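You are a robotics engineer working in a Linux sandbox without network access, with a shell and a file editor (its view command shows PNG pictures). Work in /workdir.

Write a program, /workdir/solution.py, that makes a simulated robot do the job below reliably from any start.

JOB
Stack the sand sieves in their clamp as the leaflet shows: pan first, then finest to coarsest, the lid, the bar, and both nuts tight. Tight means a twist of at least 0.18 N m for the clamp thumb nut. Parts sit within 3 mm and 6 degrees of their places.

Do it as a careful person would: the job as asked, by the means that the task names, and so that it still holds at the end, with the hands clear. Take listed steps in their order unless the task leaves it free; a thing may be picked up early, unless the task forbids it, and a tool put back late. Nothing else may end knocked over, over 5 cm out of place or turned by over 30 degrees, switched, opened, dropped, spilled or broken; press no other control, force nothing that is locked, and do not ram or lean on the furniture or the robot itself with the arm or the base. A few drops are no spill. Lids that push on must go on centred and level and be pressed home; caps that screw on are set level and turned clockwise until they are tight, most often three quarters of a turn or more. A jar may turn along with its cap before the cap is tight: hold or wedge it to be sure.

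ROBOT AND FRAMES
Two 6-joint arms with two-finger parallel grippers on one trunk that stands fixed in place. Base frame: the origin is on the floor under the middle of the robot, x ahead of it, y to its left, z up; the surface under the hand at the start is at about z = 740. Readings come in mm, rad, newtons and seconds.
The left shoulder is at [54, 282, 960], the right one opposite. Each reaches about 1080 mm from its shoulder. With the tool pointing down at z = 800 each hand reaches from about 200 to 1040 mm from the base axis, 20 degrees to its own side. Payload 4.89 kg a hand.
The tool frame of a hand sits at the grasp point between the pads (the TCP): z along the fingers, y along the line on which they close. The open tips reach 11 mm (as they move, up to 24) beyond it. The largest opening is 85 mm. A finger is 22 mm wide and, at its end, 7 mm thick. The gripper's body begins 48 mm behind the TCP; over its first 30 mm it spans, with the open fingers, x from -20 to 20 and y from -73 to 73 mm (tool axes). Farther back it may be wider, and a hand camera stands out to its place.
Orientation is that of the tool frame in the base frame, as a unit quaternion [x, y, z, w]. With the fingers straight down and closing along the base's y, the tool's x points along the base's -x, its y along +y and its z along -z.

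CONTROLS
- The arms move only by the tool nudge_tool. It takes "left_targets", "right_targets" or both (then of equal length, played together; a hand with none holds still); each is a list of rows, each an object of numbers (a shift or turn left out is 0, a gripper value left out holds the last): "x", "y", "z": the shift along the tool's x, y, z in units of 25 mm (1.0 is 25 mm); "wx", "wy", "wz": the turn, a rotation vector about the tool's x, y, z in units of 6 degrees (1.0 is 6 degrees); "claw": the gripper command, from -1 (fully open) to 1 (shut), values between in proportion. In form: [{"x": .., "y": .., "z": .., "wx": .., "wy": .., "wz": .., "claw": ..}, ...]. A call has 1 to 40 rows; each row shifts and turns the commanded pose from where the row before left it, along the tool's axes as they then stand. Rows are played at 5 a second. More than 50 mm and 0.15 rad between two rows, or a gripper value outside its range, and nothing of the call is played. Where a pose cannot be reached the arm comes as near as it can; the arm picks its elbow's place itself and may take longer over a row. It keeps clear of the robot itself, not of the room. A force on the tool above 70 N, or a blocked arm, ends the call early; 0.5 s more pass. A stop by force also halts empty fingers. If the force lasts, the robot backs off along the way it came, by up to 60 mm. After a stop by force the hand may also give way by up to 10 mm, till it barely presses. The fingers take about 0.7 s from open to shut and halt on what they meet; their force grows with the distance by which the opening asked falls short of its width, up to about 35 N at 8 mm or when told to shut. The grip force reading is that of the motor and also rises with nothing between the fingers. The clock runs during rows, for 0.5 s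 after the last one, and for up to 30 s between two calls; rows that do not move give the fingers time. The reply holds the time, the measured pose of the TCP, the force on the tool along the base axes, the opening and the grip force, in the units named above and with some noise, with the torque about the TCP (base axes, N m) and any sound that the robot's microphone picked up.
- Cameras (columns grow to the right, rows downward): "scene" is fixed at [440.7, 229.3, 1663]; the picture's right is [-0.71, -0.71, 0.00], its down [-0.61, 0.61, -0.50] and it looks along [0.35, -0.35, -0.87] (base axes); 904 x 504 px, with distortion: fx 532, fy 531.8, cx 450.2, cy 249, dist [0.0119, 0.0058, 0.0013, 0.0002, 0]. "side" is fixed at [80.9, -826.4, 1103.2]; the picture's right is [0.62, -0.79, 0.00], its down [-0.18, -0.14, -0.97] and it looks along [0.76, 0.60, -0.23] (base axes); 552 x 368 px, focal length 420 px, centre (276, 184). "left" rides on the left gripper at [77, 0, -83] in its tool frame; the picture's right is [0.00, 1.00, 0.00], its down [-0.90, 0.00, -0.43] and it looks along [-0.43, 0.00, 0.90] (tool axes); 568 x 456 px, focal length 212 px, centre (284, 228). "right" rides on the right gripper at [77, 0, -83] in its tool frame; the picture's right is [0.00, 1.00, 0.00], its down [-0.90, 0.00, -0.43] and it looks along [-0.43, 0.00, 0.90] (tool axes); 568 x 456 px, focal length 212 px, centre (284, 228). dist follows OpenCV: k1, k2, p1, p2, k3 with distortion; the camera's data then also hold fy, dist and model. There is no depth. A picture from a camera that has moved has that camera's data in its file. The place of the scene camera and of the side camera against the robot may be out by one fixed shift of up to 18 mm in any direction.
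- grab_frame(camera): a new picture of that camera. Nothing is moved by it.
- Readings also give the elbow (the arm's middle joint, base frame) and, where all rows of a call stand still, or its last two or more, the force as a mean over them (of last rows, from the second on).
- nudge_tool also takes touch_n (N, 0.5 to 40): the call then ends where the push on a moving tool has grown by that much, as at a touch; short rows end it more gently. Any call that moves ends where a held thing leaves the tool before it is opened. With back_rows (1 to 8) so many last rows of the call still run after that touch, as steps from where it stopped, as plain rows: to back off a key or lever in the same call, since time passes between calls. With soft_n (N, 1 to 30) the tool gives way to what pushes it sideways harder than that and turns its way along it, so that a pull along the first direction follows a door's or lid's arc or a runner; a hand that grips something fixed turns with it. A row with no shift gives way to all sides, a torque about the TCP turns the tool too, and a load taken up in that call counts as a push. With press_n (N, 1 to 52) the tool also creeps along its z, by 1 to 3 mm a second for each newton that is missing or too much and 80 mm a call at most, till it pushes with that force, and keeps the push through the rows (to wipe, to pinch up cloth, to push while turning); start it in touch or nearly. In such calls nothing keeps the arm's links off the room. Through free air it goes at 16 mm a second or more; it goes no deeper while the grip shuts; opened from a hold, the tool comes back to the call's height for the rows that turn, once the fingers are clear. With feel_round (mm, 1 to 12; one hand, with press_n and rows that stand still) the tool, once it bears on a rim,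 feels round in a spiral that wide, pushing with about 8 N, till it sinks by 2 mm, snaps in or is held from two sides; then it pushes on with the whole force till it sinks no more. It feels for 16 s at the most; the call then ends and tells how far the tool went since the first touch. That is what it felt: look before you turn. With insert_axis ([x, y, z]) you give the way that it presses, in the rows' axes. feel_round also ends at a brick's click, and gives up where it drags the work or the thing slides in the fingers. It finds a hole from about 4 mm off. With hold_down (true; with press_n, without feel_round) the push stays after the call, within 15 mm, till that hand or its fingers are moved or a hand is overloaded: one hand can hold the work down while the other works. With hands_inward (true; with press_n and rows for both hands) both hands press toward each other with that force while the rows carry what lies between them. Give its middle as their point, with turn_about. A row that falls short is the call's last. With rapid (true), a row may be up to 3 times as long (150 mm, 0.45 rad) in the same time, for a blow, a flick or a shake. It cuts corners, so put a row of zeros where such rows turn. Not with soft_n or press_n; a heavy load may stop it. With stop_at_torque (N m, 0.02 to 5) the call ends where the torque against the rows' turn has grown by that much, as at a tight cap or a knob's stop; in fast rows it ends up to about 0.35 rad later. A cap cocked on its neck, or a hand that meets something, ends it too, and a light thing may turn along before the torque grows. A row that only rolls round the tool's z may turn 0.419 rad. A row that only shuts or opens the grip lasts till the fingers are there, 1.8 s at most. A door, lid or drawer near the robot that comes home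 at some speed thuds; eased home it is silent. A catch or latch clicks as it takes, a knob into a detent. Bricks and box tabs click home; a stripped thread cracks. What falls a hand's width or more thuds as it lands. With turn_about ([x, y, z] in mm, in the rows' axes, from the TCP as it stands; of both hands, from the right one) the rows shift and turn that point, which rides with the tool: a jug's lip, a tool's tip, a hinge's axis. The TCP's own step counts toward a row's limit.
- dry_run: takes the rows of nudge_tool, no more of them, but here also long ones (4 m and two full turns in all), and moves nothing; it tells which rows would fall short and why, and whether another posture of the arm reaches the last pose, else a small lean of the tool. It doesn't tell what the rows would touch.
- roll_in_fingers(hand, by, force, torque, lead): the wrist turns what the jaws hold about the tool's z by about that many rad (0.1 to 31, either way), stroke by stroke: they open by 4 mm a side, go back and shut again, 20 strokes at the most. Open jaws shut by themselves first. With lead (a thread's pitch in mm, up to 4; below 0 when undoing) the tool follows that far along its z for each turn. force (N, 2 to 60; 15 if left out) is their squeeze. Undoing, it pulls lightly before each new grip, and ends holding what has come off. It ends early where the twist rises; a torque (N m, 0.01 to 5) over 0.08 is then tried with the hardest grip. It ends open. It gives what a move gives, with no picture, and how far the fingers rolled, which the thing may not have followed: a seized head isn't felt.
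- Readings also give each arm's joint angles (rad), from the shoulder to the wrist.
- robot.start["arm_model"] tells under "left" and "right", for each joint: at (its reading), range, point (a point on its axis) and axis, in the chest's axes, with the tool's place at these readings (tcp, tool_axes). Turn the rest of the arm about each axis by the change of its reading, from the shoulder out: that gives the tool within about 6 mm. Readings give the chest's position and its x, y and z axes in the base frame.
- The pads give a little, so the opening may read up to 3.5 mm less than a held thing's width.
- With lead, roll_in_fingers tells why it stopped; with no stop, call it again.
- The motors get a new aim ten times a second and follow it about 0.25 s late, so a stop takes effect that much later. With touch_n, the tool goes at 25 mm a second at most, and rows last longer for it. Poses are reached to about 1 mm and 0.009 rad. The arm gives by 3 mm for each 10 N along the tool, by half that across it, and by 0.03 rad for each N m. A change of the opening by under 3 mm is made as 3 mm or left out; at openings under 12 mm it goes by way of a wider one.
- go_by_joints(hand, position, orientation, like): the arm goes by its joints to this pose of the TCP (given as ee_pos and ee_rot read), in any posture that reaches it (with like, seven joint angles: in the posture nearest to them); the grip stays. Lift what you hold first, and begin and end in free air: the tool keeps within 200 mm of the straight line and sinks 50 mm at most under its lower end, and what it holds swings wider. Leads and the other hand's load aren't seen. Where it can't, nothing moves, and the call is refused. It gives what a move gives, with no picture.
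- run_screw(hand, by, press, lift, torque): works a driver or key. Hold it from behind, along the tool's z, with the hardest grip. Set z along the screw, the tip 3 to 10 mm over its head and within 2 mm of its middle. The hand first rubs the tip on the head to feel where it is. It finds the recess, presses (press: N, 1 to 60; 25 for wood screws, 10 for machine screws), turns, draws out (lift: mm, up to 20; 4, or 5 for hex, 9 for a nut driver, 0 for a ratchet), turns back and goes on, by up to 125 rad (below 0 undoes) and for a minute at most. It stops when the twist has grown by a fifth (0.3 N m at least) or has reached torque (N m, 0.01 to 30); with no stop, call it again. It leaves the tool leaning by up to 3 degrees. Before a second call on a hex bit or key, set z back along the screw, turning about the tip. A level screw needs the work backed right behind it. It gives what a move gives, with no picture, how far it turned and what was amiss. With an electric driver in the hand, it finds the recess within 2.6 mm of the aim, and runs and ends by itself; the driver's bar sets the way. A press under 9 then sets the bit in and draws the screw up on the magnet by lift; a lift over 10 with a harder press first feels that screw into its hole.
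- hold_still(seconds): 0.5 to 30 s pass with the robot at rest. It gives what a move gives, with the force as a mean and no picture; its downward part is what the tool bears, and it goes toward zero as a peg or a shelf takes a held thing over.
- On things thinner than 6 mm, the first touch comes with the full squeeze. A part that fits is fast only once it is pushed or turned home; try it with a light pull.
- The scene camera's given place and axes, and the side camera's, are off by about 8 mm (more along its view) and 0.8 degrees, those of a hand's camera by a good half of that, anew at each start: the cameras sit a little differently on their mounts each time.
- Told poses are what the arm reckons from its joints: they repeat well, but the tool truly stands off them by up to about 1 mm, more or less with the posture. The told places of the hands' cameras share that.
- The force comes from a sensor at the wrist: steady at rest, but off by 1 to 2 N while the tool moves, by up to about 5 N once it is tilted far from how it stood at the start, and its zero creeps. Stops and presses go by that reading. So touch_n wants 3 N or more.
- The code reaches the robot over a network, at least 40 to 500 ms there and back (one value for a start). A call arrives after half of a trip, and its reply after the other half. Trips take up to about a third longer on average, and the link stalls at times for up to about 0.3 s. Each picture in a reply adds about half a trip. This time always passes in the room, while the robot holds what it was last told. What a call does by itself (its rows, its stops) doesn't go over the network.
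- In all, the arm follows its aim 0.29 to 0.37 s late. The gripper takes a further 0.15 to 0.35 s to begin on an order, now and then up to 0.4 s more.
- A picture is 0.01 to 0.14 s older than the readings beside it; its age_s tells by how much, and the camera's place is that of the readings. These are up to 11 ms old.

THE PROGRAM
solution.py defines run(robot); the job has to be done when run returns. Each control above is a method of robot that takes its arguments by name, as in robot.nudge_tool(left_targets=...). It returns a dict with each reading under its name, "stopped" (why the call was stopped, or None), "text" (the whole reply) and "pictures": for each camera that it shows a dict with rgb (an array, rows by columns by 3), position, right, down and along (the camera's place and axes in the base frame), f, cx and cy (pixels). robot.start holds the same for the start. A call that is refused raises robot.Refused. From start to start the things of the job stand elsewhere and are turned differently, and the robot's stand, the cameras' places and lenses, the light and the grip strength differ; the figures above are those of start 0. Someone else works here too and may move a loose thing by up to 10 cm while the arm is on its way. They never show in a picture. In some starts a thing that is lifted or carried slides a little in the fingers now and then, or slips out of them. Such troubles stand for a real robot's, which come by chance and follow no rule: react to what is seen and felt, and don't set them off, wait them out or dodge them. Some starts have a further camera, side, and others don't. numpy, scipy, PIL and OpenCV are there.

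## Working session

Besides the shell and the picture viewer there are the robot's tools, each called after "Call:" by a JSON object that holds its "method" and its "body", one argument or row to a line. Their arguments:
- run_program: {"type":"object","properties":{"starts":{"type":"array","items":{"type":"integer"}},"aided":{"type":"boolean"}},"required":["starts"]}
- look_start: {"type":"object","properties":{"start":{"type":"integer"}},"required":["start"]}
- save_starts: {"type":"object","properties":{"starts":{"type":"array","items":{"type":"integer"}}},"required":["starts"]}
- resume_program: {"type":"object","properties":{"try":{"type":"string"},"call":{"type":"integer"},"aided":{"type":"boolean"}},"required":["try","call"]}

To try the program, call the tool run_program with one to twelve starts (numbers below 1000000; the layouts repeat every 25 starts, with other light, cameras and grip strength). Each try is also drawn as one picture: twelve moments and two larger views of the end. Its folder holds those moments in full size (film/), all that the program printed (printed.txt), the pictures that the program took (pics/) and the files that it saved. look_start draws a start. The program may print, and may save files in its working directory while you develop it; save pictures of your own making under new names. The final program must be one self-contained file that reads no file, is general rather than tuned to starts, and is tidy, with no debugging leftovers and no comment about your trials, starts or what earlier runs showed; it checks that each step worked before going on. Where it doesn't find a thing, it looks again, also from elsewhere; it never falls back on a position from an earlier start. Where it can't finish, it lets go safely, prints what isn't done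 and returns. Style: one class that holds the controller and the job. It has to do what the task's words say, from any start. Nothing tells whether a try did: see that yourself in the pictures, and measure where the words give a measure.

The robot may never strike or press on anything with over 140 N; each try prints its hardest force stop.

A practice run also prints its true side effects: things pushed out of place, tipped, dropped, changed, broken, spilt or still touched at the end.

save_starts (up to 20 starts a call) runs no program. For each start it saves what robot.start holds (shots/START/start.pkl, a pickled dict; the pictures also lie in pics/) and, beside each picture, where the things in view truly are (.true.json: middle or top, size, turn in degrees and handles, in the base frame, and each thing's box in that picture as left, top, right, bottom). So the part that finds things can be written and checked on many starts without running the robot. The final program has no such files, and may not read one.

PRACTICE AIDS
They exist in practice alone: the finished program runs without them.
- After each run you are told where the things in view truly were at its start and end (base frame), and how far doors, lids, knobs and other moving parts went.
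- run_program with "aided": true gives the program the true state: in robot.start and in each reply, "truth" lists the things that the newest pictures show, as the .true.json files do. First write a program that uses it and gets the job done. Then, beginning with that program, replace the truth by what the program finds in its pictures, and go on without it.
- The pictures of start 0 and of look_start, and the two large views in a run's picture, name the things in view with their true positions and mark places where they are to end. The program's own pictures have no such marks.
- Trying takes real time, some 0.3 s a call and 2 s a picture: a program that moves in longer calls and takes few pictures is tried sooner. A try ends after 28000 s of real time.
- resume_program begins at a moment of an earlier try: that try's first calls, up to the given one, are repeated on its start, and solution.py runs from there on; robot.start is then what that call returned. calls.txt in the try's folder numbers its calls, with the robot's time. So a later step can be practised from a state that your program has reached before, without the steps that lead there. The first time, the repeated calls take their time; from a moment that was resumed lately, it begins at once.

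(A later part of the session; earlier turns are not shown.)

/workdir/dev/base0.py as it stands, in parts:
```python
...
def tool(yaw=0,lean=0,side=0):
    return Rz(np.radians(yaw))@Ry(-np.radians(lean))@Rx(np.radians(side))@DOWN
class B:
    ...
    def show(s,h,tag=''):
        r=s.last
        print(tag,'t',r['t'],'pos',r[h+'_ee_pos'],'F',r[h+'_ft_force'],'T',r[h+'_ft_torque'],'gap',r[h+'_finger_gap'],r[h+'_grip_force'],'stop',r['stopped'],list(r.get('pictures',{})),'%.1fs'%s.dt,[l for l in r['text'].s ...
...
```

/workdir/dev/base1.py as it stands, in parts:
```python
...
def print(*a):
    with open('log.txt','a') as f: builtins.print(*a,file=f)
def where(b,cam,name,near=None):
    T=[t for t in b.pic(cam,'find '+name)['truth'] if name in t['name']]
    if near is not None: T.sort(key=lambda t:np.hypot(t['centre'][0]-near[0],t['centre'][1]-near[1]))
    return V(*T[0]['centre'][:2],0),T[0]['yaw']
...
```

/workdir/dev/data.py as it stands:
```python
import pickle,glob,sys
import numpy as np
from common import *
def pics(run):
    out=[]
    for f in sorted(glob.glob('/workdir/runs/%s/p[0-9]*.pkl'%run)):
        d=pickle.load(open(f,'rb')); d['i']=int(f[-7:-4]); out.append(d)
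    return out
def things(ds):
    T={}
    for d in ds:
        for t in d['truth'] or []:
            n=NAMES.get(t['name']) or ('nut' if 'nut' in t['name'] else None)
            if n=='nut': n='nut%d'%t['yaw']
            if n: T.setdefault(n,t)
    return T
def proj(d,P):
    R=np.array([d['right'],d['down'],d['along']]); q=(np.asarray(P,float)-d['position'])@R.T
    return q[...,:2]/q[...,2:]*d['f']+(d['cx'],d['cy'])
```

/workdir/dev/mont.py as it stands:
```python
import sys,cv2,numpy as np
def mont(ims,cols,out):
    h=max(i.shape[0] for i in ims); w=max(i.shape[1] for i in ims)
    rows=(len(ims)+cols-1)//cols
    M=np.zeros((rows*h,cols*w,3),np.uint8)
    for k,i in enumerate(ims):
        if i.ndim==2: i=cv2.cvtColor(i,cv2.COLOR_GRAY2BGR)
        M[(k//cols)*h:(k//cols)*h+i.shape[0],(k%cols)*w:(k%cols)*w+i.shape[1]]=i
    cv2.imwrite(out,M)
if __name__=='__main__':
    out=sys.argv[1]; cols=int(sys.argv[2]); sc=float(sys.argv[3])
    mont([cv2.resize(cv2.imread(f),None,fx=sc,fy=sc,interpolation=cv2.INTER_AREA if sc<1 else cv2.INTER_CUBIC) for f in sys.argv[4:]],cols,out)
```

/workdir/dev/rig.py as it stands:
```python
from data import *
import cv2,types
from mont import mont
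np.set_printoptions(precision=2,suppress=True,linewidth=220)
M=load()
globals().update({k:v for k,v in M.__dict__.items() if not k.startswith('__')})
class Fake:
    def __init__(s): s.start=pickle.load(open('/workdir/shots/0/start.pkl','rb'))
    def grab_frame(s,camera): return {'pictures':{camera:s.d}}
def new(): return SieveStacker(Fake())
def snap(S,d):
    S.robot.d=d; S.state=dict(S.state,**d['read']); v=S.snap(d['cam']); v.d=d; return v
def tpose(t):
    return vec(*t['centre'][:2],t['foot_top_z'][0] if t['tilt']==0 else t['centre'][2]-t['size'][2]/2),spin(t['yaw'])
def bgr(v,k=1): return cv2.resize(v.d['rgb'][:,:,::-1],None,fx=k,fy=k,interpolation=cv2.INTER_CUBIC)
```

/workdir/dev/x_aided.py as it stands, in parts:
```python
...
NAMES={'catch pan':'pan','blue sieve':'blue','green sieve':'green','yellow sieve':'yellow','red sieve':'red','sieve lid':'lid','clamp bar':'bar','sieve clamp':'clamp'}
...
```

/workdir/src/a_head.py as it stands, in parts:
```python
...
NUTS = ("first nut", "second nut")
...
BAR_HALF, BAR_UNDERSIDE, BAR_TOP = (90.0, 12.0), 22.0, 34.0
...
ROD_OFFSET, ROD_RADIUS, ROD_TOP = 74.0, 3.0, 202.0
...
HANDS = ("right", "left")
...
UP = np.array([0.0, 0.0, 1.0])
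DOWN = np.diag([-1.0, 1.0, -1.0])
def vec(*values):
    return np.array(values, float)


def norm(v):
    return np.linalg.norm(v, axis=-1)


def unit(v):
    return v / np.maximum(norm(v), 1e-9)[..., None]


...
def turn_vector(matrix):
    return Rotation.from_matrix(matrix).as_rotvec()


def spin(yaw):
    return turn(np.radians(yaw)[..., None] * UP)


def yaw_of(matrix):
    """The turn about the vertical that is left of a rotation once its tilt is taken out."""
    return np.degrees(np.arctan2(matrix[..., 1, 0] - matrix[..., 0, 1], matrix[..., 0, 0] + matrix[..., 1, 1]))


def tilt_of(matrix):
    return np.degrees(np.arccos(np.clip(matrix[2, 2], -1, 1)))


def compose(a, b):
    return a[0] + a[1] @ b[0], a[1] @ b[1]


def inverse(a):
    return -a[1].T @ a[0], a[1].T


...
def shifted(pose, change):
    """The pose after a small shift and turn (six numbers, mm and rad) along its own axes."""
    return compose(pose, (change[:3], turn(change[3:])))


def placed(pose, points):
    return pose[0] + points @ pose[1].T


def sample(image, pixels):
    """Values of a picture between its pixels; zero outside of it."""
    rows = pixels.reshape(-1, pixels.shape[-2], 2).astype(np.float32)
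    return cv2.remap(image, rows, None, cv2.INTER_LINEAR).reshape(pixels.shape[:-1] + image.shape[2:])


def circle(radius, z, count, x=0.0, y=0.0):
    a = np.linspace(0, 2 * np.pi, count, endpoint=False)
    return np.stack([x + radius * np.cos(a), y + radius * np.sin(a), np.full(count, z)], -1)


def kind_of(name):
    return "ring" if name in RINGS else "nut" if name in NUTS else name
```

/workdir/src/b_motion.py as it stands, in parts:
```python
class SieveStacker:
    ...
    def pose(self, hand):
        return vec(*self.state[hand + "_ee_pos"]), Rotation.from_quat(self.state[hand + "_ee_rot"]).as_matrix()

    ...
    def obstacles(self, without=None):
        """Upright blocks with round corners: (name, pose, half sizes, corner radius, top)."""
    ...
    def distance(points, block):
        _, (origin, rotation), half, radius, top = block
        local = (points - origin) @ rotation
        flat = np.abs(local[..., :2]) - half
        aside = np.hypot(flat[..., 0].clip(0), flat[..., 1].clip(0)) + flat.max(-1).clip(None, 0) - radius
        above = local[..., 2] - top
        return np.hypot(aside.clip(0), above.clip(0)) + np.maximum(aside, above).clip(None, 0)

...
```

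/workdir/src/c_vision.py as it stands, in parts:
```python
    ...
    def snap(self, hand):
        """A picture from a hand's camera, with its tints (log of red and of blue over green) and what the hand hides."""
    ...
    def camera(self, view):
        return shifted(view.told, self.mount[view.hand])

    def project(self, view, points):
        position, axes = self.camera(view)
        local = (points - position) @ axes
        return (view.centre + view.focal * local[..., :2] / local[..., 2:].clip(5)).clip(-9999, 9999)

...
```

View /workdir/pics/m.png

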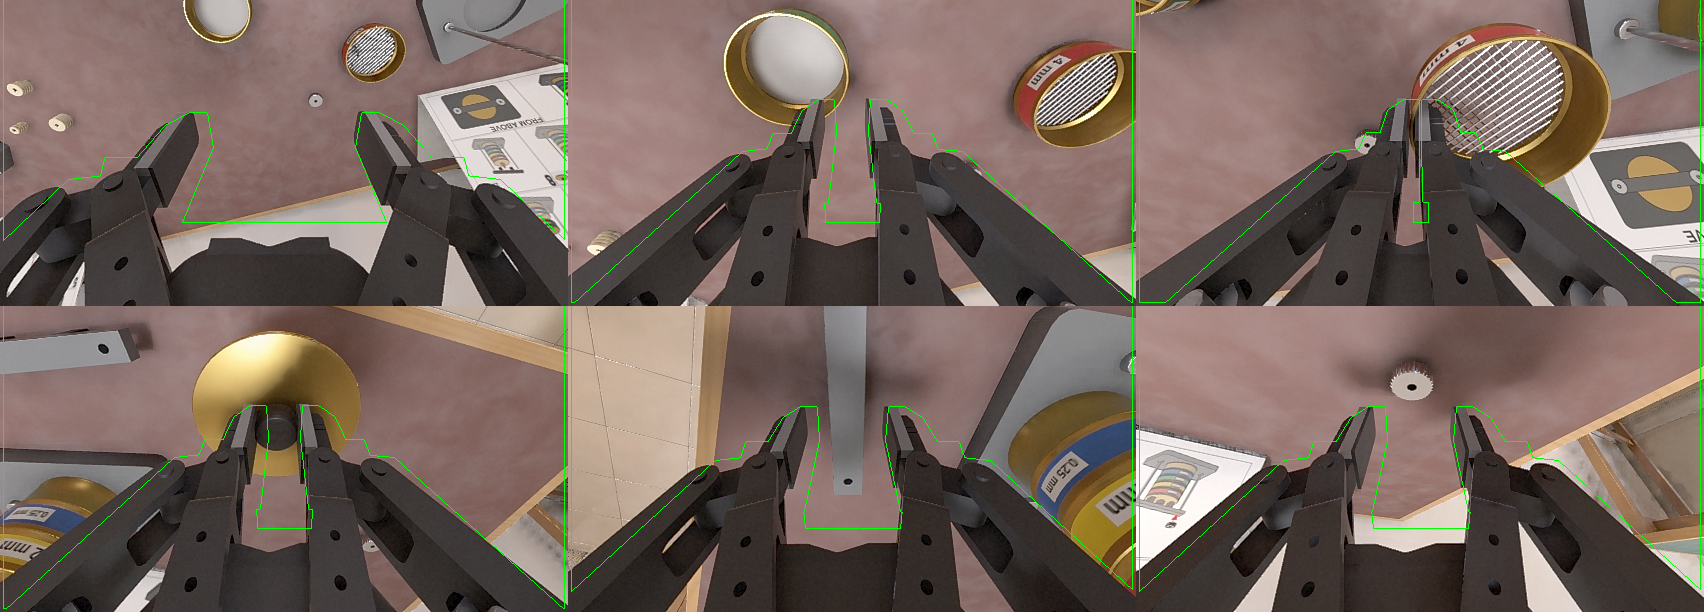

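```bash
cd /workdir && cat >> src/c_vision.py <<'E'

    @staticmethod
    def outline(kind):
        """A thing's edges, as rows of a point, the way the edge runs there, and 1 where it shows as a bright line."""
        def arc(radius, z, count, x=0.0, bright=0):
            return np.column_stack([circle(radius, z, count, x), np.cross(UP, circle(1, 0, count)), np.full(count, bright)])

        def frame(half, z, corner, pitch):
            rows = []
            for quarter, (out, along) in enumerate((half, half[::-1]) * 2):
                for s in np.linspace(corner - along, along - corner, int(2 * along / pitch) + 2):
                    rows.append([*spin(90.0 * quarter) @ (out, s, z), *spin(90.0 * quarter)[:, 1], 0])
            return np.array(rows)

        ends = (-ROD_OFFSET, ROD_OFFSET)
        return np.vstack({
            "ring": lambda: [arc(G['rim_r'], G['rim_z'], 72, bright=1)],
            "lid": lambda: [arc(G['lid_r'], G['lid_z'], 72)],
            "nut": lambda: [arc(G['nut_r'], G['nut_z'], 24), arc(G['nh_r'], G['nh_z'], 8)],
            "bar": lambda: [frame((G['bar_x'],G['bar_y']), BAR_TOP, 3, 5)] + [arc(G['bh_r'], BAR_TOP, 8, x) for x in ends],
            "clamp": lambda: [frame((G['pl_x'],G['pl_y']), G['pl_z'], 14, 6), arc(G['rec_r'], G['pl_z'], 36)]
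                             + [arc(G['col_r'], G['col_z'], 8, x) for x in ends],
        }[kind]())

    def in_sight(self, view, points, name):
        """Which points of a thing the picture shows."""
        seen = sample(view.clear, self.project(view, points)) > 0.99
        rays = points[:, None] + unit(self.camera(view)[0] - points)[:, None] * np.arange(4.0, 200, 6)[:, None]
        for block in self.obstacles(name):
            if block[0] not in ("plate", "rod") and norm(block[1][0] - points.mean(0)) < 300:
                seen &= self.distance(rays, block).min(1) > -1
        return seen

    def match(self, view, thing, reach):
        """Find a thing's edges within reach (pixels) of where they should show.

        Gives how far off each is, how distinct it is, and how it moves with the camera's and the thing's pose.
        """
        model = self.outline(kind_of(thing.name))
        model = model[self.in_sight(view, placed(thing.pose, model[:, :3]), thing.name)]
        if len(model) < 12:
            return None
        points = placed(thing.pose, model[:, :3])
        pixels = self.project(view, points)
        normals = unit(self.project(view, placed(thing.pose, model[:, :3] + model[:, 3:6])) - pixels) @ [[0, 1], [-1, 0]]
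        steps = np.arange(-reach - 4, reach + 4.1, 0.5)
        colour = sample(view.image, pixels[:, None] + steps[:, None] * normals[:, None])
        change = colour[:, 5:-3] - colour[:, 3:-5]
        edge = np.hypot(change.mean(-1), 3 * change.std(-1))
        gold = colour @ (0.5, 0.5, -0.5)
        line = (gold[:, 4:-4] - np.maximum(gold[:, :-8], gold[:, 8:])).clip(0)
        strength = np.where(model[:, 6:] > 0, line, edge) / (colour.mean((1, 2))[:, None] + 30)
        steps, rows = steps[4:-4], np.arange(len(model))
        shifts = np.stack(np.meshgrid(*[np.arange(-reach, reach + 0.1, 0.5)] * 2), -1).reshape(-1, 2)
        shifts = shifts[norm(shifts) <= reach]
        across = shifts @ normals.T
        votes = np.tanh(strength / 0.15)[rows, np.round(2 * (across - steps[0])).astype(int)].mean(1)
        near = strength * np.exp(-0.5 * ((steps - across[np.argmax(votes)][:, None]) / min(2.0, 1 + reach / 4)) ** 2)
        k = np.argmax(near, 1).clip(2, len(steps) - 3)
        k += np.argmax([strength[rows, k + i] for i in (-1, 0, 1)], 0) - 1
        before, peak, after = (strength[rows, k + i] for i in (-1, 0, 1))
        offset = steps[k] + 0.25 * (after - before) / (2 * peak - before - after).clip(1e-6)
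        weight = np.tanh(peak / 0.08) ** 2 * (peak >= np.maximum(before, after))
        position, axes = self.camera(view)
        local = (points - position) @ axes
        slope = np.column_stack([normals, -(normals * local[:, :2]).sum(1) / local[:, 2]]) * view.focal / local[:, 2:]
        own = slope @ axes.T @ thing.pose[1]
        return Record(offset=offset.clip(steps[0], steps[-1]), weight=weight, model=model, pixels=pixels, normals=normals,
                      slopes=np.hstack([-slope, np.cross(slope, local), own, np.cross(model[:, :3], own)]))

    def fit(self, views, things, reaches, calibrate=False):
        """Move the things, and if asked the cameras on their mounts, till their edges lie on those in the pictures.

        Each thing has a name, a pose and how far each of its six freedoms may be off. It is given the
        share of its edges that were found, in each view that shows it.
        """
        spread = np.concatenate([np.tile(MOUNT_SPREAD if calibrate else np.full(6, 1e-6), 2)] + [t.spread for t in things])
        moved = np.zeros(len(spread))
        for reach in reaches:
            found = [(view, i, self.match(view, thing, reach)) for view in views for i, thing in enumerate(things)]
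            found = [entry for entry in found if entry[2]]
            step = np.zeros(len(spread))
            for width in (reach, reach / 2, reach / 4, 0, 0, 0):
                normal, pull = np.diag(spread ** -2.0), -moved / spread ** 2
                for view, i, edges in found:
                    columns = np.r_[6 * HANDS.index(view.hand) + np.arange(6), 12 + 6 * i + np.arange(6)]
                    edges.miss = edges.offset - edges.slopes @ step[columns]
                    weighted = edges.slopes.T * edges.weight / (1 + (edges.miss / max(width, 0.6)) ** 2) ** 2
                    normal[np.ix_(columns, columns)] += weighted @ edges.slopes
                    pull[columns] += weighted @ edges.offset
                step = np.linalg.solve(normal, pull)
            moved += step
            for i, hand in enumerate(HANDS):
                self.mount[hand] = self.mount[hand] + step[6 * i:6 * i + 6]
            for i, thing in enumerate(things):
                thing.pose = shifted(thing.pose, step[12 + 6 * i:18 + 6 * i])
                thing.found = [(view, np.mean(edges.weight * (abs(edges.miss) < 1.0)), len(edges.miss))
                               for view, j, edges in found if j == i]
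        return found
E
cat >> src/a_head.py <<'E'
MOUNT_SPREAD = np.array([5.0, 5.0, 5.0, 0.01, 0.01, 0.01])
FLAT = np.array([10, 10, 1e-6, 1e-6, 1e-6, 0.1])
G=dict(rim_r=49.3,rim_z=33.5,lid_r=50,lid_z=10,nut_r=13.5,nut_z=14,nh_r=3,nh_z=14,bar_x=90,bar_y=12,bh_r=4.5,pl_x=100,pl_y=68,pl_z=18,rec_r=52,col_r=7,col_z=20)

E
cat >> dev/rig.py <<'E'
def nm(n): return NUTS[0] if n.startswith('nut') else n
def overlay(S,v,found,k=2):
    im=bgr(v,k)
    for vv,i,e in found:
        if vv is v:
            for p,n,o,w,m in zip(e.pixels,e.normals,e.offset,e.weight,e.miss):
                q=((p+n*(o-m))+.5)*k-.5; cv2.circle(im,tuple((q*16).round().astype(int)),16,(0,255,0) if w>.4 and abs(m)<1 else (255,0,255),-1,cv2.LINE_AA,4)
    return im
def truecal(run,tags=('survey',)):
    S=new(); ds=[d for d in pics(run) if d['cam'] in HANDS]; T=things([d for d in ds if d['tag']=='survey'])
    vs=[snap(S,d) for d in ds if d['tag'] in tags]
    th=[Record(name=nm(n),pose=tpose(t),spread=FLAT,t=t) for n,t in T.items()]
    f=S.fit(vs,th,(9,4,2,2),True)
    return S,ds,vs,th,f
E
cd dev && python3 - <<'E'
from rig import *
for s in range(50,60):
    t0=time.time(); S,ds,vs,th,f=truecal('017_start%d'%s)
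    print(s,'%.1fs'%(time.time()-t0),[ (S.mount[h]*(1,1,1,57,57,57)).round(1).tolist() for h in HANDS])
    print('    ',' '.join('%s %.1f,%.1f q%.2f'%(t.name[:3],*(t.pose[0]-tpose(t.t)[0])[:2],np.mean([q[1] for q in t.found])) for t in th))
    if s==53: mont([overlay(S,vs[i],f)[:600] for i in (3,5,9,10)],2,'../pics/m.png')
E
```

```text
50 0.5s [[-3.0, 0.4, -4.4, -0.3, 0.1, -0.1], [1.0, -1.2, -3.7, 0.7, -0.1, 0.2]]
     cla 0.1,-0.7 q0.73 pan 0.2,-1.2 q0.58 blu -0.5,0.0 q0.47 gre 0.6,-0.5 q0.80 yel 0.2,-0.7 q0.79 red 0.2,0.1 q0.82 lid -0.5,-0.3 q0.99 bar -0.3,-0.4 q0.91 fir -0.3,-0.5 q0.96 fir 0.3,-0.6 q0.99
51 0.6s [[0.5, 2.8, -6.4, -0.2, 0.1, 0.2], [1.9, 0.3, -0.5, 0.1, 1.0, -0.3]]
     cla -0.1,0.3 q0.71 pan 0.4,0.0 q0.65 blu 1.1,2.0 q0.43 gre -0.3,-0.1 q0.94 yel -0.0,0.1 q0.78 red 0.7,0.2 q0.80 lid -0.2,-0.7 q0.98 bar 0.3,0.0 q0.89 fir -0.1,-0.0 q0.95 fir 0.5,-0.3 q0.99
52 0.5s [[1.6, -1.4, 0.8, -0.2, 0.4, 0.2], [3.1, -3.3, 6.1, -0.2, 0.3, 0.5]]
     cla -0.4,0.3 q0.71 pan -0.6,0.9 q0.61 blu -0.7,0.3 q0.40 gre -0.8,0.4 q0.90 yel -0.4,0.4 q0.69 red -0.7,0.7 q0.78 lid -1.1,-0.2 q0.97 bar -0.3,0.6 q0.94 fir -0.8,0.5 q0.97 fir -0.8,1.0 q0.97
53 0.5s [[-4.9, -2.2, 5.2, -0.4, 0.1, -0.1], [0.9, -2.2, -2.0, -0.0, -0.2, -0.3]]
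     cla -1.5,-0.3 q0.67 pan -1.6,-0.1 q0.51 blu -1.5,-0.4 q0.43 gre -2.0,-0.2 q0.79 yel -0.9,0.6 q0.84 red -1.0,-0.6 q0.89 lid -1.0,-0.3 q0.99 bar -1.0,-0.0 q0.88 fir -0.8,-0.0 q0.97 fir -2.0,-0.7 q0.96
54 0.5s [[3.3, 1.7, -1.4, 0.1, 0.3, 0.2], [1.3, -0.3, 4.6, -0.4, 0.2, -0.0]]
     cla 1.1,0.2 q0.72 pan 0.3,-0.1 q0.53 blu 0.6,-0.2 q0.59 gre 0.3,-0.6 q0.87 yel 0.8,0.6 q0.84 red 0.4,-0.0 q0.85 lid 0.0,0.2 q0.96 bar 0.4,0.8 q0.96 fir 0.9,0.6 q0.95 fir 0.7,0.1 q0.93
55 0.5s [[-5.4, 1.5, -1.3, 0.2, -0.0, -0.1], [-0.9, 0.9, 5.4, 0.2, 0.1, -0.5]]
     cla 0.0,1.1 q0.72 pan -0.0,0.5 q0.58 blu -0.5,2.0 q0.60 gre -0.7,0.2 q0.84 yel -0.0,0.5 q0.51 red -0.0,0.6 q0.71 lid -0.2,0.5 q0.99 bar -0.3,1.1 q0.91 fir -0.3,1.1 q0.99 fir -0.9,0.6 q1.00
56 0.5s [[-1.9, 1.5, 5.3, 0.2, -0.6, -0.4], [-4.4, 3.1, -5.5, -0.4, -0.3, 0.0]]
     cla 0.5,0.1 q0.74 pan 0.0,0.7 q0.71 blu 0.0,-0.1 q0.47 gre 0.3,0.2 q0.90 yel 0.8,0.4 q0.77 red 0.6,0.8 q0.87 lid -0.5,0.2 q0.99 bar 0.3,0.8 q0.96 fir 0.6,-0.1 q1.00 fir -0.2,0.7 q0.96
57 0.5s [[-3.6, 6.5, 8.6, 0.2, -0.1, 0.4], [-0.5, 3.1, 4.1, 0.2, 0.4, 0.3]]
     cla 0.5,-0.8 q0.74 pan 0.4,-0.5 q0.68 blu 0.6,-0.1 q0.39 gre 0.0,-0.7 q0.83 yel 0.5,-0.1 q0.73 red 0.3,-0.2 q0.85 lid -0.5,-0.6 q0.99 bar -0.3,-0.8 q0.95 fir -0.1,-1.0 q0.94 fir -0.2,-0.6 q0.98
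58 0.5s [[0.3, 0.4, 0.8, -0.2, -0.6, -0.2], [-0.8, -2.5, 2.0, -0.1, 0.4, 0.3]]
     cla 0.9,-0.7 q0.70 pan 0.7,-1.2 q0.62 blu 0.9,-0.1 q0.40 gre 0.7,-1.8 q0.86 yel 1.6,0.7 q0.81 red 0.6,-0.7 q0.92 lid 0.9,-0.0 q0.91 bar 1.0,-0.6 q0.94 fir 0.9,-0.4 q0.97 fir 0.7,-1.2 q1.00
59 0.5s [[-6.3, -5.1, 4.1, 0.6, -0.1, 0.2], [-2.3, 6.2, 1.0, 0.5, 0.8, -0.2]]
     cla 0.4,-0.6 q0.75 pan -0.5,-0.6 q0.64 blu 0.1,-0.7 q0.46 gre 0.5,-1.3 q0.83 yel -0.2,-0.5 q0.83 red 0.6,-0.3 q0.82 lid -0.5,-0.8 q0.96 bar -0.6,-0.3 q0.96 fir 0.2,-0.9 q0.98 fir -0.1,-0.8 q0.99
```

View /workdir/pics/m.png

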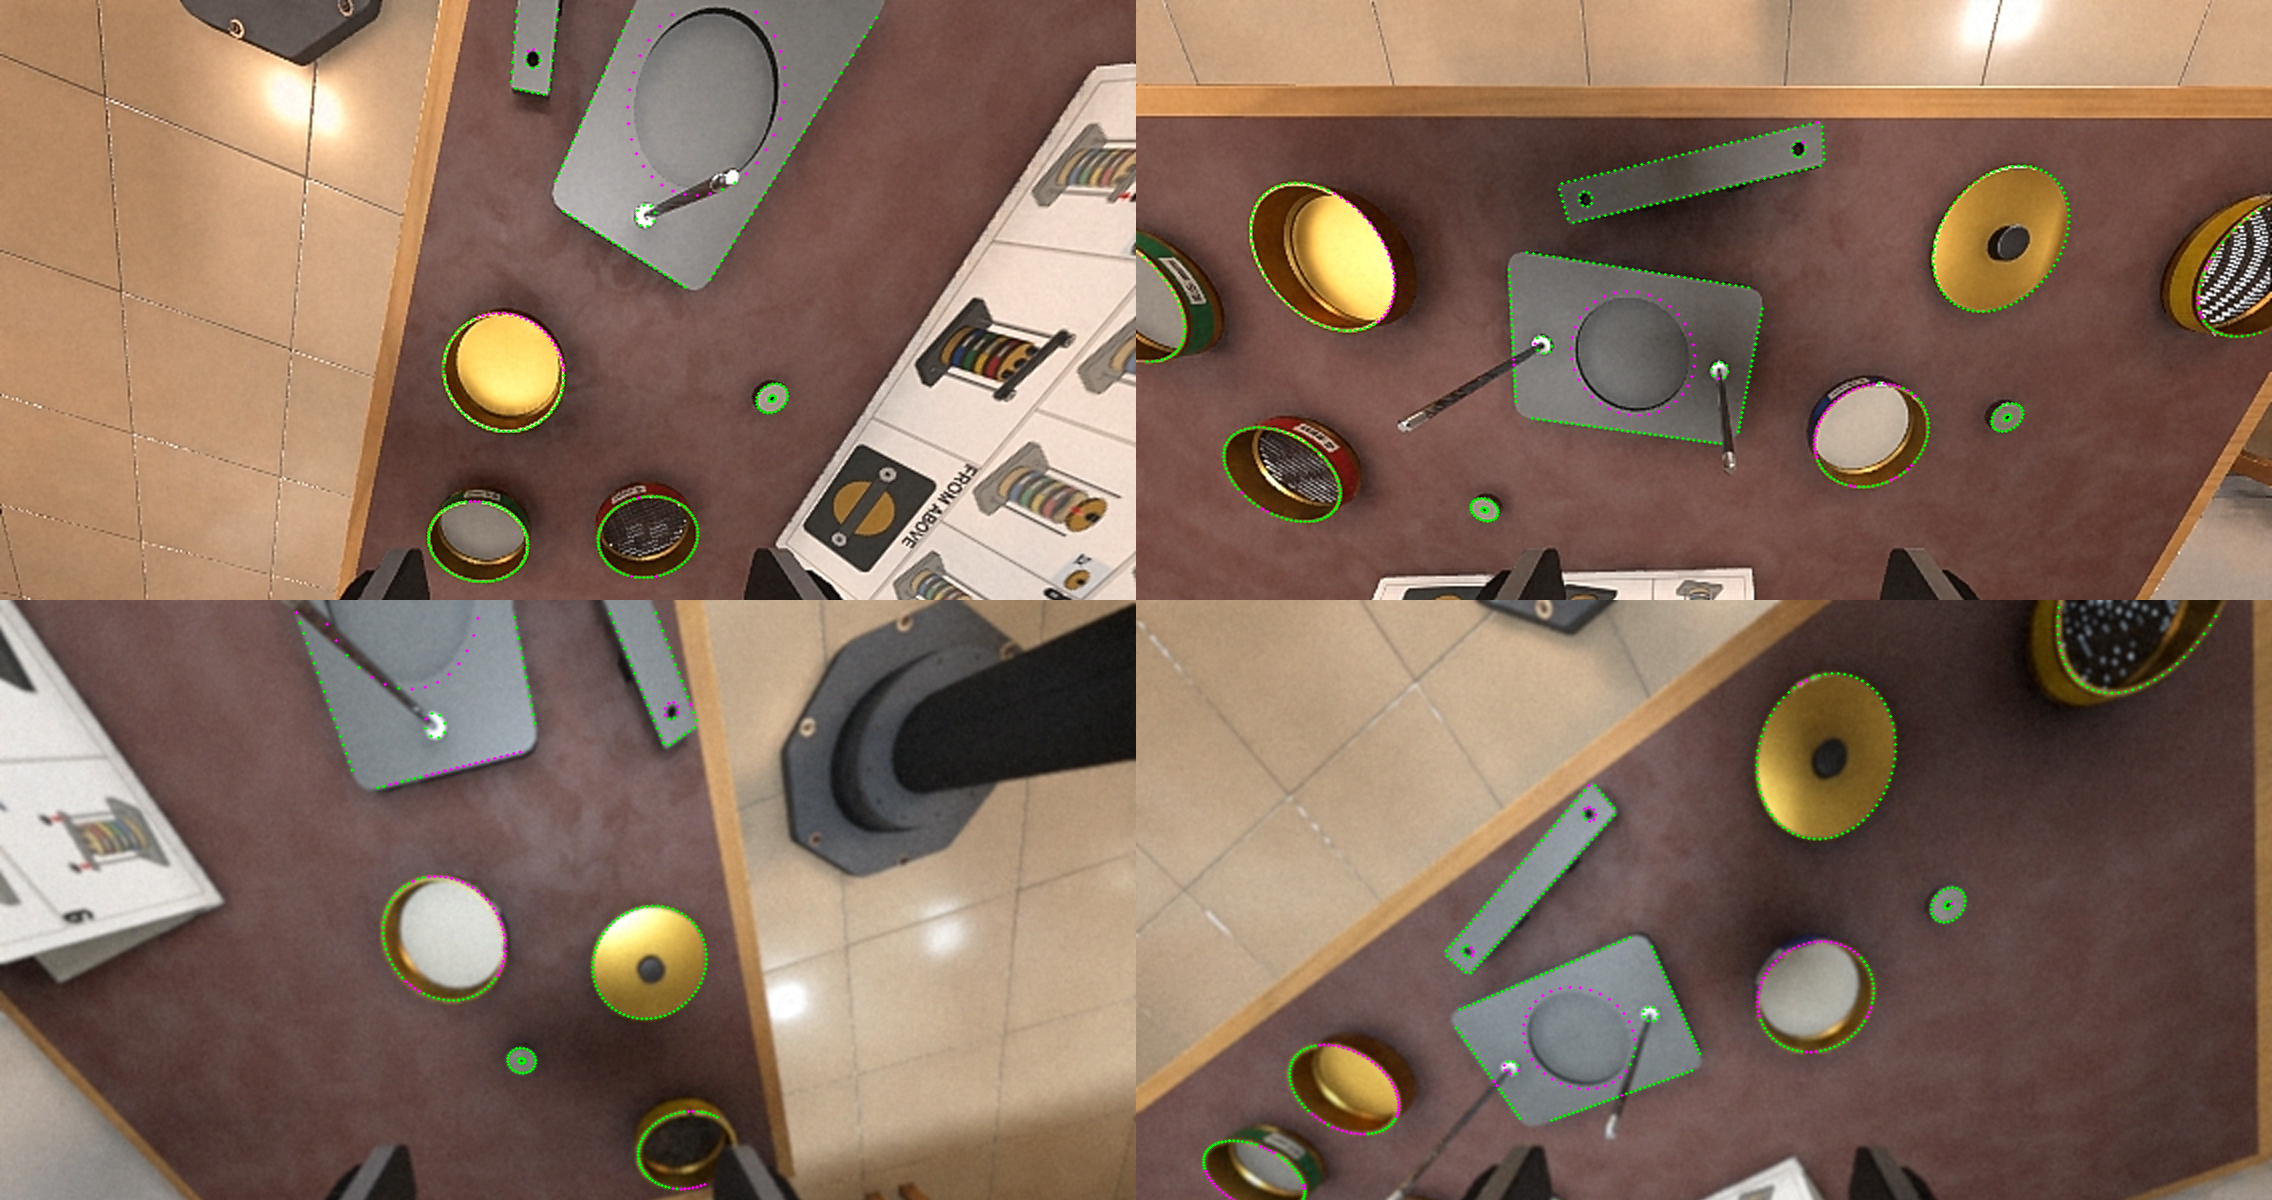

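```bash
cd /workdir && sed -i 's/rec_r=52/rec_r=47/' src/a_head.py && cat > dev/geom.py <<'E'
from rig import *
groups=['rim','lid','nut','nh','barx','bary','bh','plx','ply','rec','col']
def group(kind,m):
    r=np.hypot(m[:,0],m[:,1]); g=np.empty(len(m),object)
    if kind=='ring': g[:]='rim'
    if kind=='lid': g[:]='lid'
    if kind=='nut': g[:]=np.where(r>8,'nut','nh')
    hole=np.hypot(abs(m[:,0])-74,m[:,1])<9
    if kind=='bar': g[:]=np.where(hole,'bh',np.where(abs(m[:,4])>.9,'barx','bary'))
    if kind=='clamp': g[:]=np.where(hole,'col',np.where(r<56,'rec',np.where(abs(m[:,4])>.9,'plx','ply')))
    return np.array([groups.index(x) for x in g])
zg={'rim':0,'lid':1,'nut':2,'nh':3,'barx':4,'bary':4,'bh':4,'plx':5,'ply':5,'rec':6,'col':7}
NG=len(groups)+8
for it in range(1):
  A=np.zeros((NG,NG)); B=np.zeros(NG)
  for run in ['017_start%d'%s for s in range(50,60)]:
    S,ds,vs,th,f=truecal(run)
    T0=things([d for d in ds if d['tag']=='survey'])
    more=[]
    for d in ds:
        if d['tag']!='survey':
            if any(norm(vec(*t['centre'])-T0[n]['centre'])>2 for n,t in things([d]).items() if n in T0): break
            more.append(snap(S,d))
    f=S.fit(vs+more,th,(3,2,2),True)
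    n=12+6*len(th); H=np.zeros((n+NG,n+NG)); g=np.zeros(n+NG)
    H[:n,:n]+=np.diag(np.concatenate([np.tile(MOUNT_SPREAD,2)]+[t.spread for t in th])**-2.)
    for v,i,e in f:
        J=np.zeros((len(e.miss),n+NG)); J[:,np.r_[6*HANDS.index(v.hand)+np.arange(6),12+6*i+np.arange(6)]]=e.slopes
        k=group(kind_of(th[i].name),e.model); own=e.slopes[:,6:9]; rad=np.cross(e.model[:,3:6],UP); r=np.arange(len(k))
        J[r,n+k]=(own*rad).sum(1); J[r,n+len(groups)+np.array([zg[groups[x]] for x in k])]=own[:,2]
        w=e.weight/(1+(e.miss/1.0)**2)**2*(1 if v.d['tag']!='survey' else .4)
        H+=(J.T*w)@J; g+=(J.T*w)@e.miss
    K=H[n:,:n]@np.linalg.inv(H[:n,:n]); A+=H[n:,n:]-K@H[:n,n:]; B+=g[n:]-K@g[:n]
  x=np.linalg.solve(A+np.eye(NG)*1e-3,B)
  print('dr',dict(zip(groups,x.round(2).tolist()))); print('dz',dict(zip(['rim','lid','nut','nh','bar','pl','rec','col'],x[len(groups):].round(2).tolist())))
E
cd dev && python3 geom.py
```

```text
dr {'rim': -0.26, 'lid': -0.12, 'nut': -0.08, 'nh': -0.06, 'barx': -0.04, 'bary': -0.01, 'bh': -0.64, 'plx': 0.14, 'ply': 0.13, 'rec': 0.58, 'col': -0.07}
dz {'rim': 0.47, 'lid': -0.12, 'nut': 0.03, 'nh': 0.26, 'bar': 0.14, 'pl': 0.99, 'rec': 0.9, 'col': 0.82}
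```

```bash
cd /workdir && sed -i 's/^G=dict.*/G=dict(rim_r=49.0,rim_z=34,lid_r=50,lid_z=10,nut_r=13.4,nut_z=14,nh_r=3,nh_z=14,bar_x=90,bar_y=12,bh_r=3.75,pl_x=100,pl_y=68,pl_z=19,rec_r=47.5,col_r=7,col_z=21)/' src/a_head.py && cd dev && python3 geom.py && cat > cons.py <<'E'
from rig import *
# consistency of single close views against truth and one another
E=[]; 
for run in ['017_start%d'%s for s in range(50,60)]+['016_start4','010_start3','010_start7','009_start0']:
    S,ds,vs,th,f=truecal(run); o=''
    last=None
    for d in ds:
        if not d['tag'].startswith('pre'): continue
        name=d['tag'].split(' ',1)[1]; v=snap(S,d)
        c=[t for t in d['truth'] if NAMES.get(t['name'])==name or ('nut' in name and 'nut' in t['name'])]
        if not c: continue
        t=min(c,key=lambda t:norm(vec(*t['centre'])-v.tool[0]))
        if norm((vec(*t['centre'])-v.tool[0])[:2])>90: continue
        T=Record(name=name,pose=shifted(tpose(t),vec(2,-2,0,0,0,.02)),spread=FLAT); S.fit([v],[T],(10,3,2))
        e=(T.pose[0]-tpose(t)[0])[:2]
        E.append((kind_of(name),d['tag'][:5],e,T.found[0][1] if T.found else 0,run,d['i']))
        if last and last[0]==t['centre'] : E.append((kind_of(name),'diff',e-last[1],1,run,d['i']))
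        last=(t['centre'],e)
for k in('ring','lid','bar','nut'):
    for tag in('pre70','pre30','pre0 ','diff'):
        L=[x for x in E if x[0]==k and x[1]==tag]; e=np.array([x[2] for x in L]); q=np.array([x[3] for x in L])
        print(k,tag,len(L),'mean',e.mean(0),'sd',e.std(0),'max %.1f'%norm(e).max(),'q min %.2f med %.2f'%(q.min(),np.median(q)),L[np.argmin(q)][4:],L[np.argmax(norm(e))][4:])
E
python3 cons.py
```

```text
dr {'rim': -0.05, 'lid': -0.12, 'nut': -0.02, 'nh': -0.04, 'barx': -0.02, 'bary': -0.01, 'bh': -0.06, 'plx': 0.12, 'ply': 0.13, 'rec': 0.18, 'col': -0.06}
dz {'rim': 0.08, 'lid': -0.16, 'nut': 0.02, 'nh': 0.22, 'bar': 0.12, 'pl': 0.21, 'rec': 0.09, 'col': 0.41}
ring pre70 55 mean [0.72 0.09] sd [0.63 0.58] max 2.0 q min 0.60 med 0.86 ('017_start52', 15) ('010_start7', 9)
ring pre30 52 mean [0.75 0.12] sd [0.67 0.61] max 2.3 q min 0.54 med 0.92 ('010_start7', 18) ('010_start7', 10)
ring pre0  20 mean [1.42 0.21] sd [0.74 0.84] max 3.6 q min 0.32 med 0.90 ('010_start7', 19) ('010_start7', 35)
ring diff 72 mean [0.12 0.04] sd [0.39 0.26] max 2.8 q min 1.00 med 1.00 ('017_start50', 14) ('010_start7', 35)
lid pre70 14 mean [0.55 0.61] sd [0.7  0.52] max 1.9 q min 0.87 med 0.98 ('017_start59', 21) ('016_start4', 65)
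lid pre30 14 mean [0.64 0.64] sd [0.68 0.67] max 1.9 q min 0.84 med 0.94 ('017_start53', 20) ('016_start4', 66)
lid pre0  4 mean [0.96 1.31] sd [0.4  0.25] max 2.0 q min 0.79 med 0.91 ('010_start3', 52) ('016_start4', 67)
lid diff 18 mean [0.07 0.04] sd [0.2  0.19] max 0.4 q min 1.00 med 1.00 ('017_start50', 22) ('010_start7', 51)
bar pre70 13 mean [ 0.22 -0.24] sd [0.57 0.79] max 2.2 q min 0.68 med 0.93 ('017_start51', 19) ('016_start4', 76)
bar pre30 13 mean [ 0.26 -0.17] sd [0.59 0.72] max 1.9 q min 0.77 med 0.90 ('017_start55', 20) ('016_start4', 77)
bar pre0  5 mean [ 0.52 -0.09] sd [0.58 1.03] max 2.2 q min 0.77 med 0.87 ('009_start0', 59) ('016_start4', 78)
bar diff 18 mean [0.09 0.07] sd [0.23 0.67] max 2.5 q min 1.00 med 1.00 ('017_start51', 20) ('017_start51', 20)
nut pre70 24 mean [ 0.52 -0.05] sd [0.78 0.64] max 2.2 q min 0.83 med 0.94 ('010_start7', 68) ('017_start54', 23)
nut pre30 24 mean [0.66 0.06] sd [0.84 0.55] max 2.3 q min 0.77 med 0.90 ('017_start56', 26) ('017_start54', 26)
nut pre0  4 mean [ 2.03 -0.21] sd [0.88 0.87] max 3.3 q min 0.96 med 0.97 ('016_start4', 96) ('010_start7', 70)
nut diff 28 mean [0.23 0.07] sd [0.39 0.25] max 1.5 q min 1.00 med 1.00 ('017_start50', 24) ('010_start7', 70)
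```

```bash
cd /workdir/dev && cat > inhand.py <<'E'
from rig import *
ims=[]
for run in sys.argv[1:]:
    S,ds,vs,th,f=truecal(run); print(run)
    for d in ds:
        if ' ' not in d['tag']: continue
        tag,name=d['tag'].split(' ',1)
        if name=='nut': name=last
        if tag in('pre30',):
            v=snap(S,d); c=[t for t in d['truth'] if NAMES.get(t['name'])==name or ('nut' in name and 'nut' in t['name'])]
            t=min(c,key=lambda t:norm(vec(*t['centre'])-v.tool[0])); T=Record(name=name,pose=tpose(t),spread=FLAT); S.fit([v],[T],(10,3,2)); P=T.pose; last=name
        if tag=='pre0':
            v=snap(S,d); yaw=yaw_of(v.tool[1]@DOWN); seat=compose(inverse(v.tool),(P[0],spin(yaw)))
        if tag in('lifted','entry','hover') and S is not None and d['read'][d['cam']+'_finger_gap']>1.5:
            v=snap(S,d); P0=compose(v.tool,seat); T=Record(name=name,pose=P0,spread=vec(4,1.5,4,.02,.08,.01)); f=S.fit([v],[T],(10,3,2))
            dl=compose(inverse(P0),T.pose); st=compose(inverse(v.tool),T.pose)
            c=[t for t in d['truth'] if NAMES.get(t['name'])==name or ('nut' in name and 'nut' in t['name'])]
            t=min(c,key=lambda t:norm(vec(*t['centre'])-v.tool[0]))
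            print('%3d %-7s%-7s'%(d['i'],tag,name[:6]),'d',dl[0].round(1),np.degrees(turn_vector(dl[1])).round(1),'y %.1f'%st[0][1],'q %.2f n%d'%T.found[0][1:] if T.found else '','tilt %.1f/%d'%(tilt_of(T.pose[1]),t['tilt']),'err',(placed(T.pose,UP*t['size'][2]/2)-t['centre']).round(1))
            if tag=='hover': ims.append(overlay(S,v,f)[250:700,250:900])
mont(ims[:12],4,'../pics/m.png')
E
python3 inhand.py 010_start3 010_start7
```

```text
010_start3
 12 lifted pan     d [ 0.  -0.3 -0. ] [ 0.4  0.  -0. ] y -48.4 q 0.83 n40 tilt 0.4/0 err [ 2.  -0.4  0.5]
 13 entry  pan     d [-0.5 -0.1  0.1] [ 0.4  0.6 -0. ] y -48.3 q 0.64 n40 tilt 0.7/0 err [0.4 1.1 0.5]
 14 hover  pan     d [ 0.4  0.4 -6.2] [ 0.8  0.1 -0. ] y -47.8 q 0.92 n41 tilt 0.6/0 err [-0.8  1.1 -0.2]
 20 lifted blue    d [ 0.1 -0.3  0.4] [ 0.3 -0.3 -0. ] y -47.9 q 0.90 n43 tilt 0.5/0 err [-1.   0.8  0.8]
 21 entry  blue    d [-0.1 -0.1 -0.6] [0.4 0.7 0. ] y -47.6 q 0.72 n40 tilt 1.2/1 err [0.1 1.1 0.8]
 22 hover  blue    d [ 0.  -0.  -0.5] [ 0.5  0.5 -0. ] y -47.6 q 0.96 n39 tilt 1.0/1 err [-0.3  1.4  0.6]
 29 lifted green   d [-0.3 -0.1 -0.1] [ 0.2 -0.2 -0. ] y -48.5 q 0.90 n44 tilt 0.3/0 err [ 1.2 -0.7  0.5]
 30 entry  green   d [-1.7  1.3  1.2] [0.5 0.9 0. ] y -47.1 q 0.76 n44 tilt 1.2/0 err [-0.8  1.   2. ]
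 31 hover  green   d [-1.4  1.4  1.3] [ 0.7  0.5 -0. ] y -46.9 q 0.97 n44 tilt 0.9/1 err [-1.2  0.2  1. ]
 37 lifted yellow  d [ 1.5 -0.3  1.5] [ 0.4 -1.5  0. ] y 48.5 q 0.54 n41 tilt 1.3/0 err [ 1.1 -0.1  0.1]
 38 entry  yellow  d [ 0.5 -0.9  1.6] [ 0.4  0.1 -0. ] y 47.9 q 0.42 n41 tilt 0.1/1 err [1.4 1.  0.8]
 39 hover  yellow  d [ 0.6 -0.5  0.9] [ 0.3 -0.2 -0. ] y 48.4 q 0.67 n42 tilt 0.3/1 err [-0.2  1.2 -0.3]
 53 lifted lid     d [-0.  -0.1 -0.9] [-0.9  0.2 -0. ] y 0.4 q 1.00 n48 tilt 1.3/0 err [ 1.4  1.3 -0.8]
 54 entry  lid     d [ 0.1 -0.4 -0.6] [-0.1  0.6 -0. ] y 0.1 q 0.93 n48 tilt 0.9/0 err [ 1.6  1.2 -0.4]
 55 hover  lid     d [-0.3 -0.3 -0.8] [-0.5 -0.1 -0. ] y 0.2 q 0.89 n48 tilt 0.6/0 err [ 0.9  1.4 -0.8]
 61 lifted bar     d [-0.  -0.3 -0.8] [ 0.2 -0.5  0. ] y 0.0 q 0.87 n76 tilt 0.8/0 err [ 0.6 -0.3 -0.8]
 62 entry  bar     d [ 0.4 -0.3 -0.4] [0.2 0.2 0. ] y 0.0 q 0.89 n76 tilt 0.5/0 err [ 0.   1.7 -0.5]
 63 hover  bar     d [ 0.4 -0.3 -0.4] [0.1 0.2 0. ] y 0.0 q 0.91 n76 tilt 0.1/0 err [-0.2  1.8 -0.5]
 72 lifted second  d [ 0.5  0.2 -0.4] [0.  1.6 0. ] y 0.2 q 0.95 n23 tilt 1.6/0 err [ 1.4  0.3 -0.6]
 73 hover  second  d [ 0.5  0.1 -0.5] [-0.   1.6  0. ] y 0.1 q 0.82 n23 tilt 1.6/0 err [ 0.4  0.9 -0.3]
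010_start7
 12 lifted pan     d [ 0.1 -0.2  0.5] [-0.   0.2  0. ] y 48.9 q 0.74 n40 tilt 0.7/1 err [1.3 0.1 0.1]
 13 entry  pan     d [-0.4 -0.4  0.2] [0.5 0.4 0. ] y 48.7 q 0.81 n40 tilt 0.9/1 err [ 1.3  0.3 -0.2]
 14 hover  pan     d [-0.3 -0.4  0.3] [ 0.5  0.2 -0. ] y 48.7 q 0.85 n40 tilt 0.7/1 err [1.9 0.7 0.8]
 20 lifted blue    d [-2.6  0.2  2.9] [-1.2 -0.7 -0. ] y -48.2 q 0.38 n43 tilt 1.3/2 err [0.7 0.1 1.1]
 21 entry  blue    d [-1.5  0.3  1.4] [-0.6  0.2 -0. ] y -48.1 q 0.36 n44 tilt 0.7/2 err [ 1.8 -1.3  0.4]
 22 hover  blue    d [-2.4 -0.2  2.1] [-1.3  0.1 -0. ] y -48.7 q 0.46 n45 tilt 1.3/2 err [ 1.1 -1.3 -0.1]
 28 lifted green   d [ 0.7 -0.3  0.6] [ 0.9  0.3 -0. ] y 49.1 q 0.92 n43 tilt 0.8/0 err [ 1.3 -0.5  0. ]
 29 entry  green   d [ 0.7 -0.2  0.3] [ 0.9  0.3 -0. ] y 49.3 q 0.82 n40 tilt 0.7/0 err [1.1 0.3 0.4]
 30 hover  green   d [ 0.8 -0.2  0.5] [ 0.9  0.1 -0. ] y 49.2 q 0.92 n40 tilt 0.6/0 err [1.6 1.2 0.5]
 36 lifted yellow  d [ 0.4 -0.2  2.5] [-0.6 -1.  -0. ] y -48.1 q 0.41 n41 tilt 1.1/1 err [0.3 1.7 1.5]
 37 entry  yellow  d [ 0.4 -0.2  2.1] [-0.5 -0.4 -0. ] y -48.1 q 0.49 n44 tilt 0.8/1 err [ 0.9 -0.4  1.7]
 38 hover  yellow  d [ 0.1 -0.6  1.6] [-0.6  0.3 -0. ] y -48.5 q 0.54 n42 tilt 0.7/1 err [ 1.  -0.4  1.3]
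 44 lifted red     d [-0.2 -0.8  0.5] [ 0.5  0.3 -0. ] y 48.7 q 0.86 n40 tilt 0.4/0 err [1.8 0.  0.4]
 45 entry  red     d [-0.3 -0.8  0.3] [0.7 0.4 0. ] y 48.8 q 0.80 n40 tilt 0.9/0 err [ 1.9 -0.6  0.3]
 46 hover  red     d [-0.2 -0.8  0.4] [0.5 0.3 0. ] y 48.8 q 0.88 n40 tilt 0.7/0 err [ 0.8 -0.7 -0. ]
 52 lifted lid     d [ 0.7 -0.4 -0.3] [-0.5  0.1 -0. ] y 0.4 q 0.87 n54 tilt 0.9/1 err [1.6 0.5 0.1]
 53 entry  lid     d [ 0.8 -0.6 -0.3] [0.1 0.2 0. ] y 0.3 q 0.85 n54 tilt 0.6/1 err [ 1.4  0.2 -0.5]
 54 hover  lid     d [ 0.7 -0.5 -0.5] [-0.3 -0.1  0. ] y 0.3 q 0.80 n54 tilt 0.7/0 err [2.  0.4 0.1]
 60 lifted bar     d [0.2 0.2 0.5] [-0.   0.1  0.3] y 0.4 q 0.88 n83 tilt 0.1/0 err [0.9 2.1 1.1]
 61 entry  bar     d [ 0.3  0.1 -0.2] [ 0.  -0.1  0.3] y 0.3 q 0.89 n83 tilt 0.2/0 err [1.7 0.  0.4]
 62 hover  bar     d [0.4 0.1 0.1] [ 0.  -0.1  0.3] y 0.3 q 0.90 n83 tilt 0.2/0 err [ 1.4 -0.1 -0.3]
 71 lifted second  d [0.8 0.5 0.5] [ 0.  -0.1  0. ] y 0.2 q 0.86 n24 tilt 0.5/0 err [ 2.8 -0.9 -0.1]
 72 hover  second  d [0.9 0.5 0.5] [0.  0.3 0. ] y 0.2 q 0.76 n24 tilt 0.6/0 err [ 1.8  2.8 -0.1]
```

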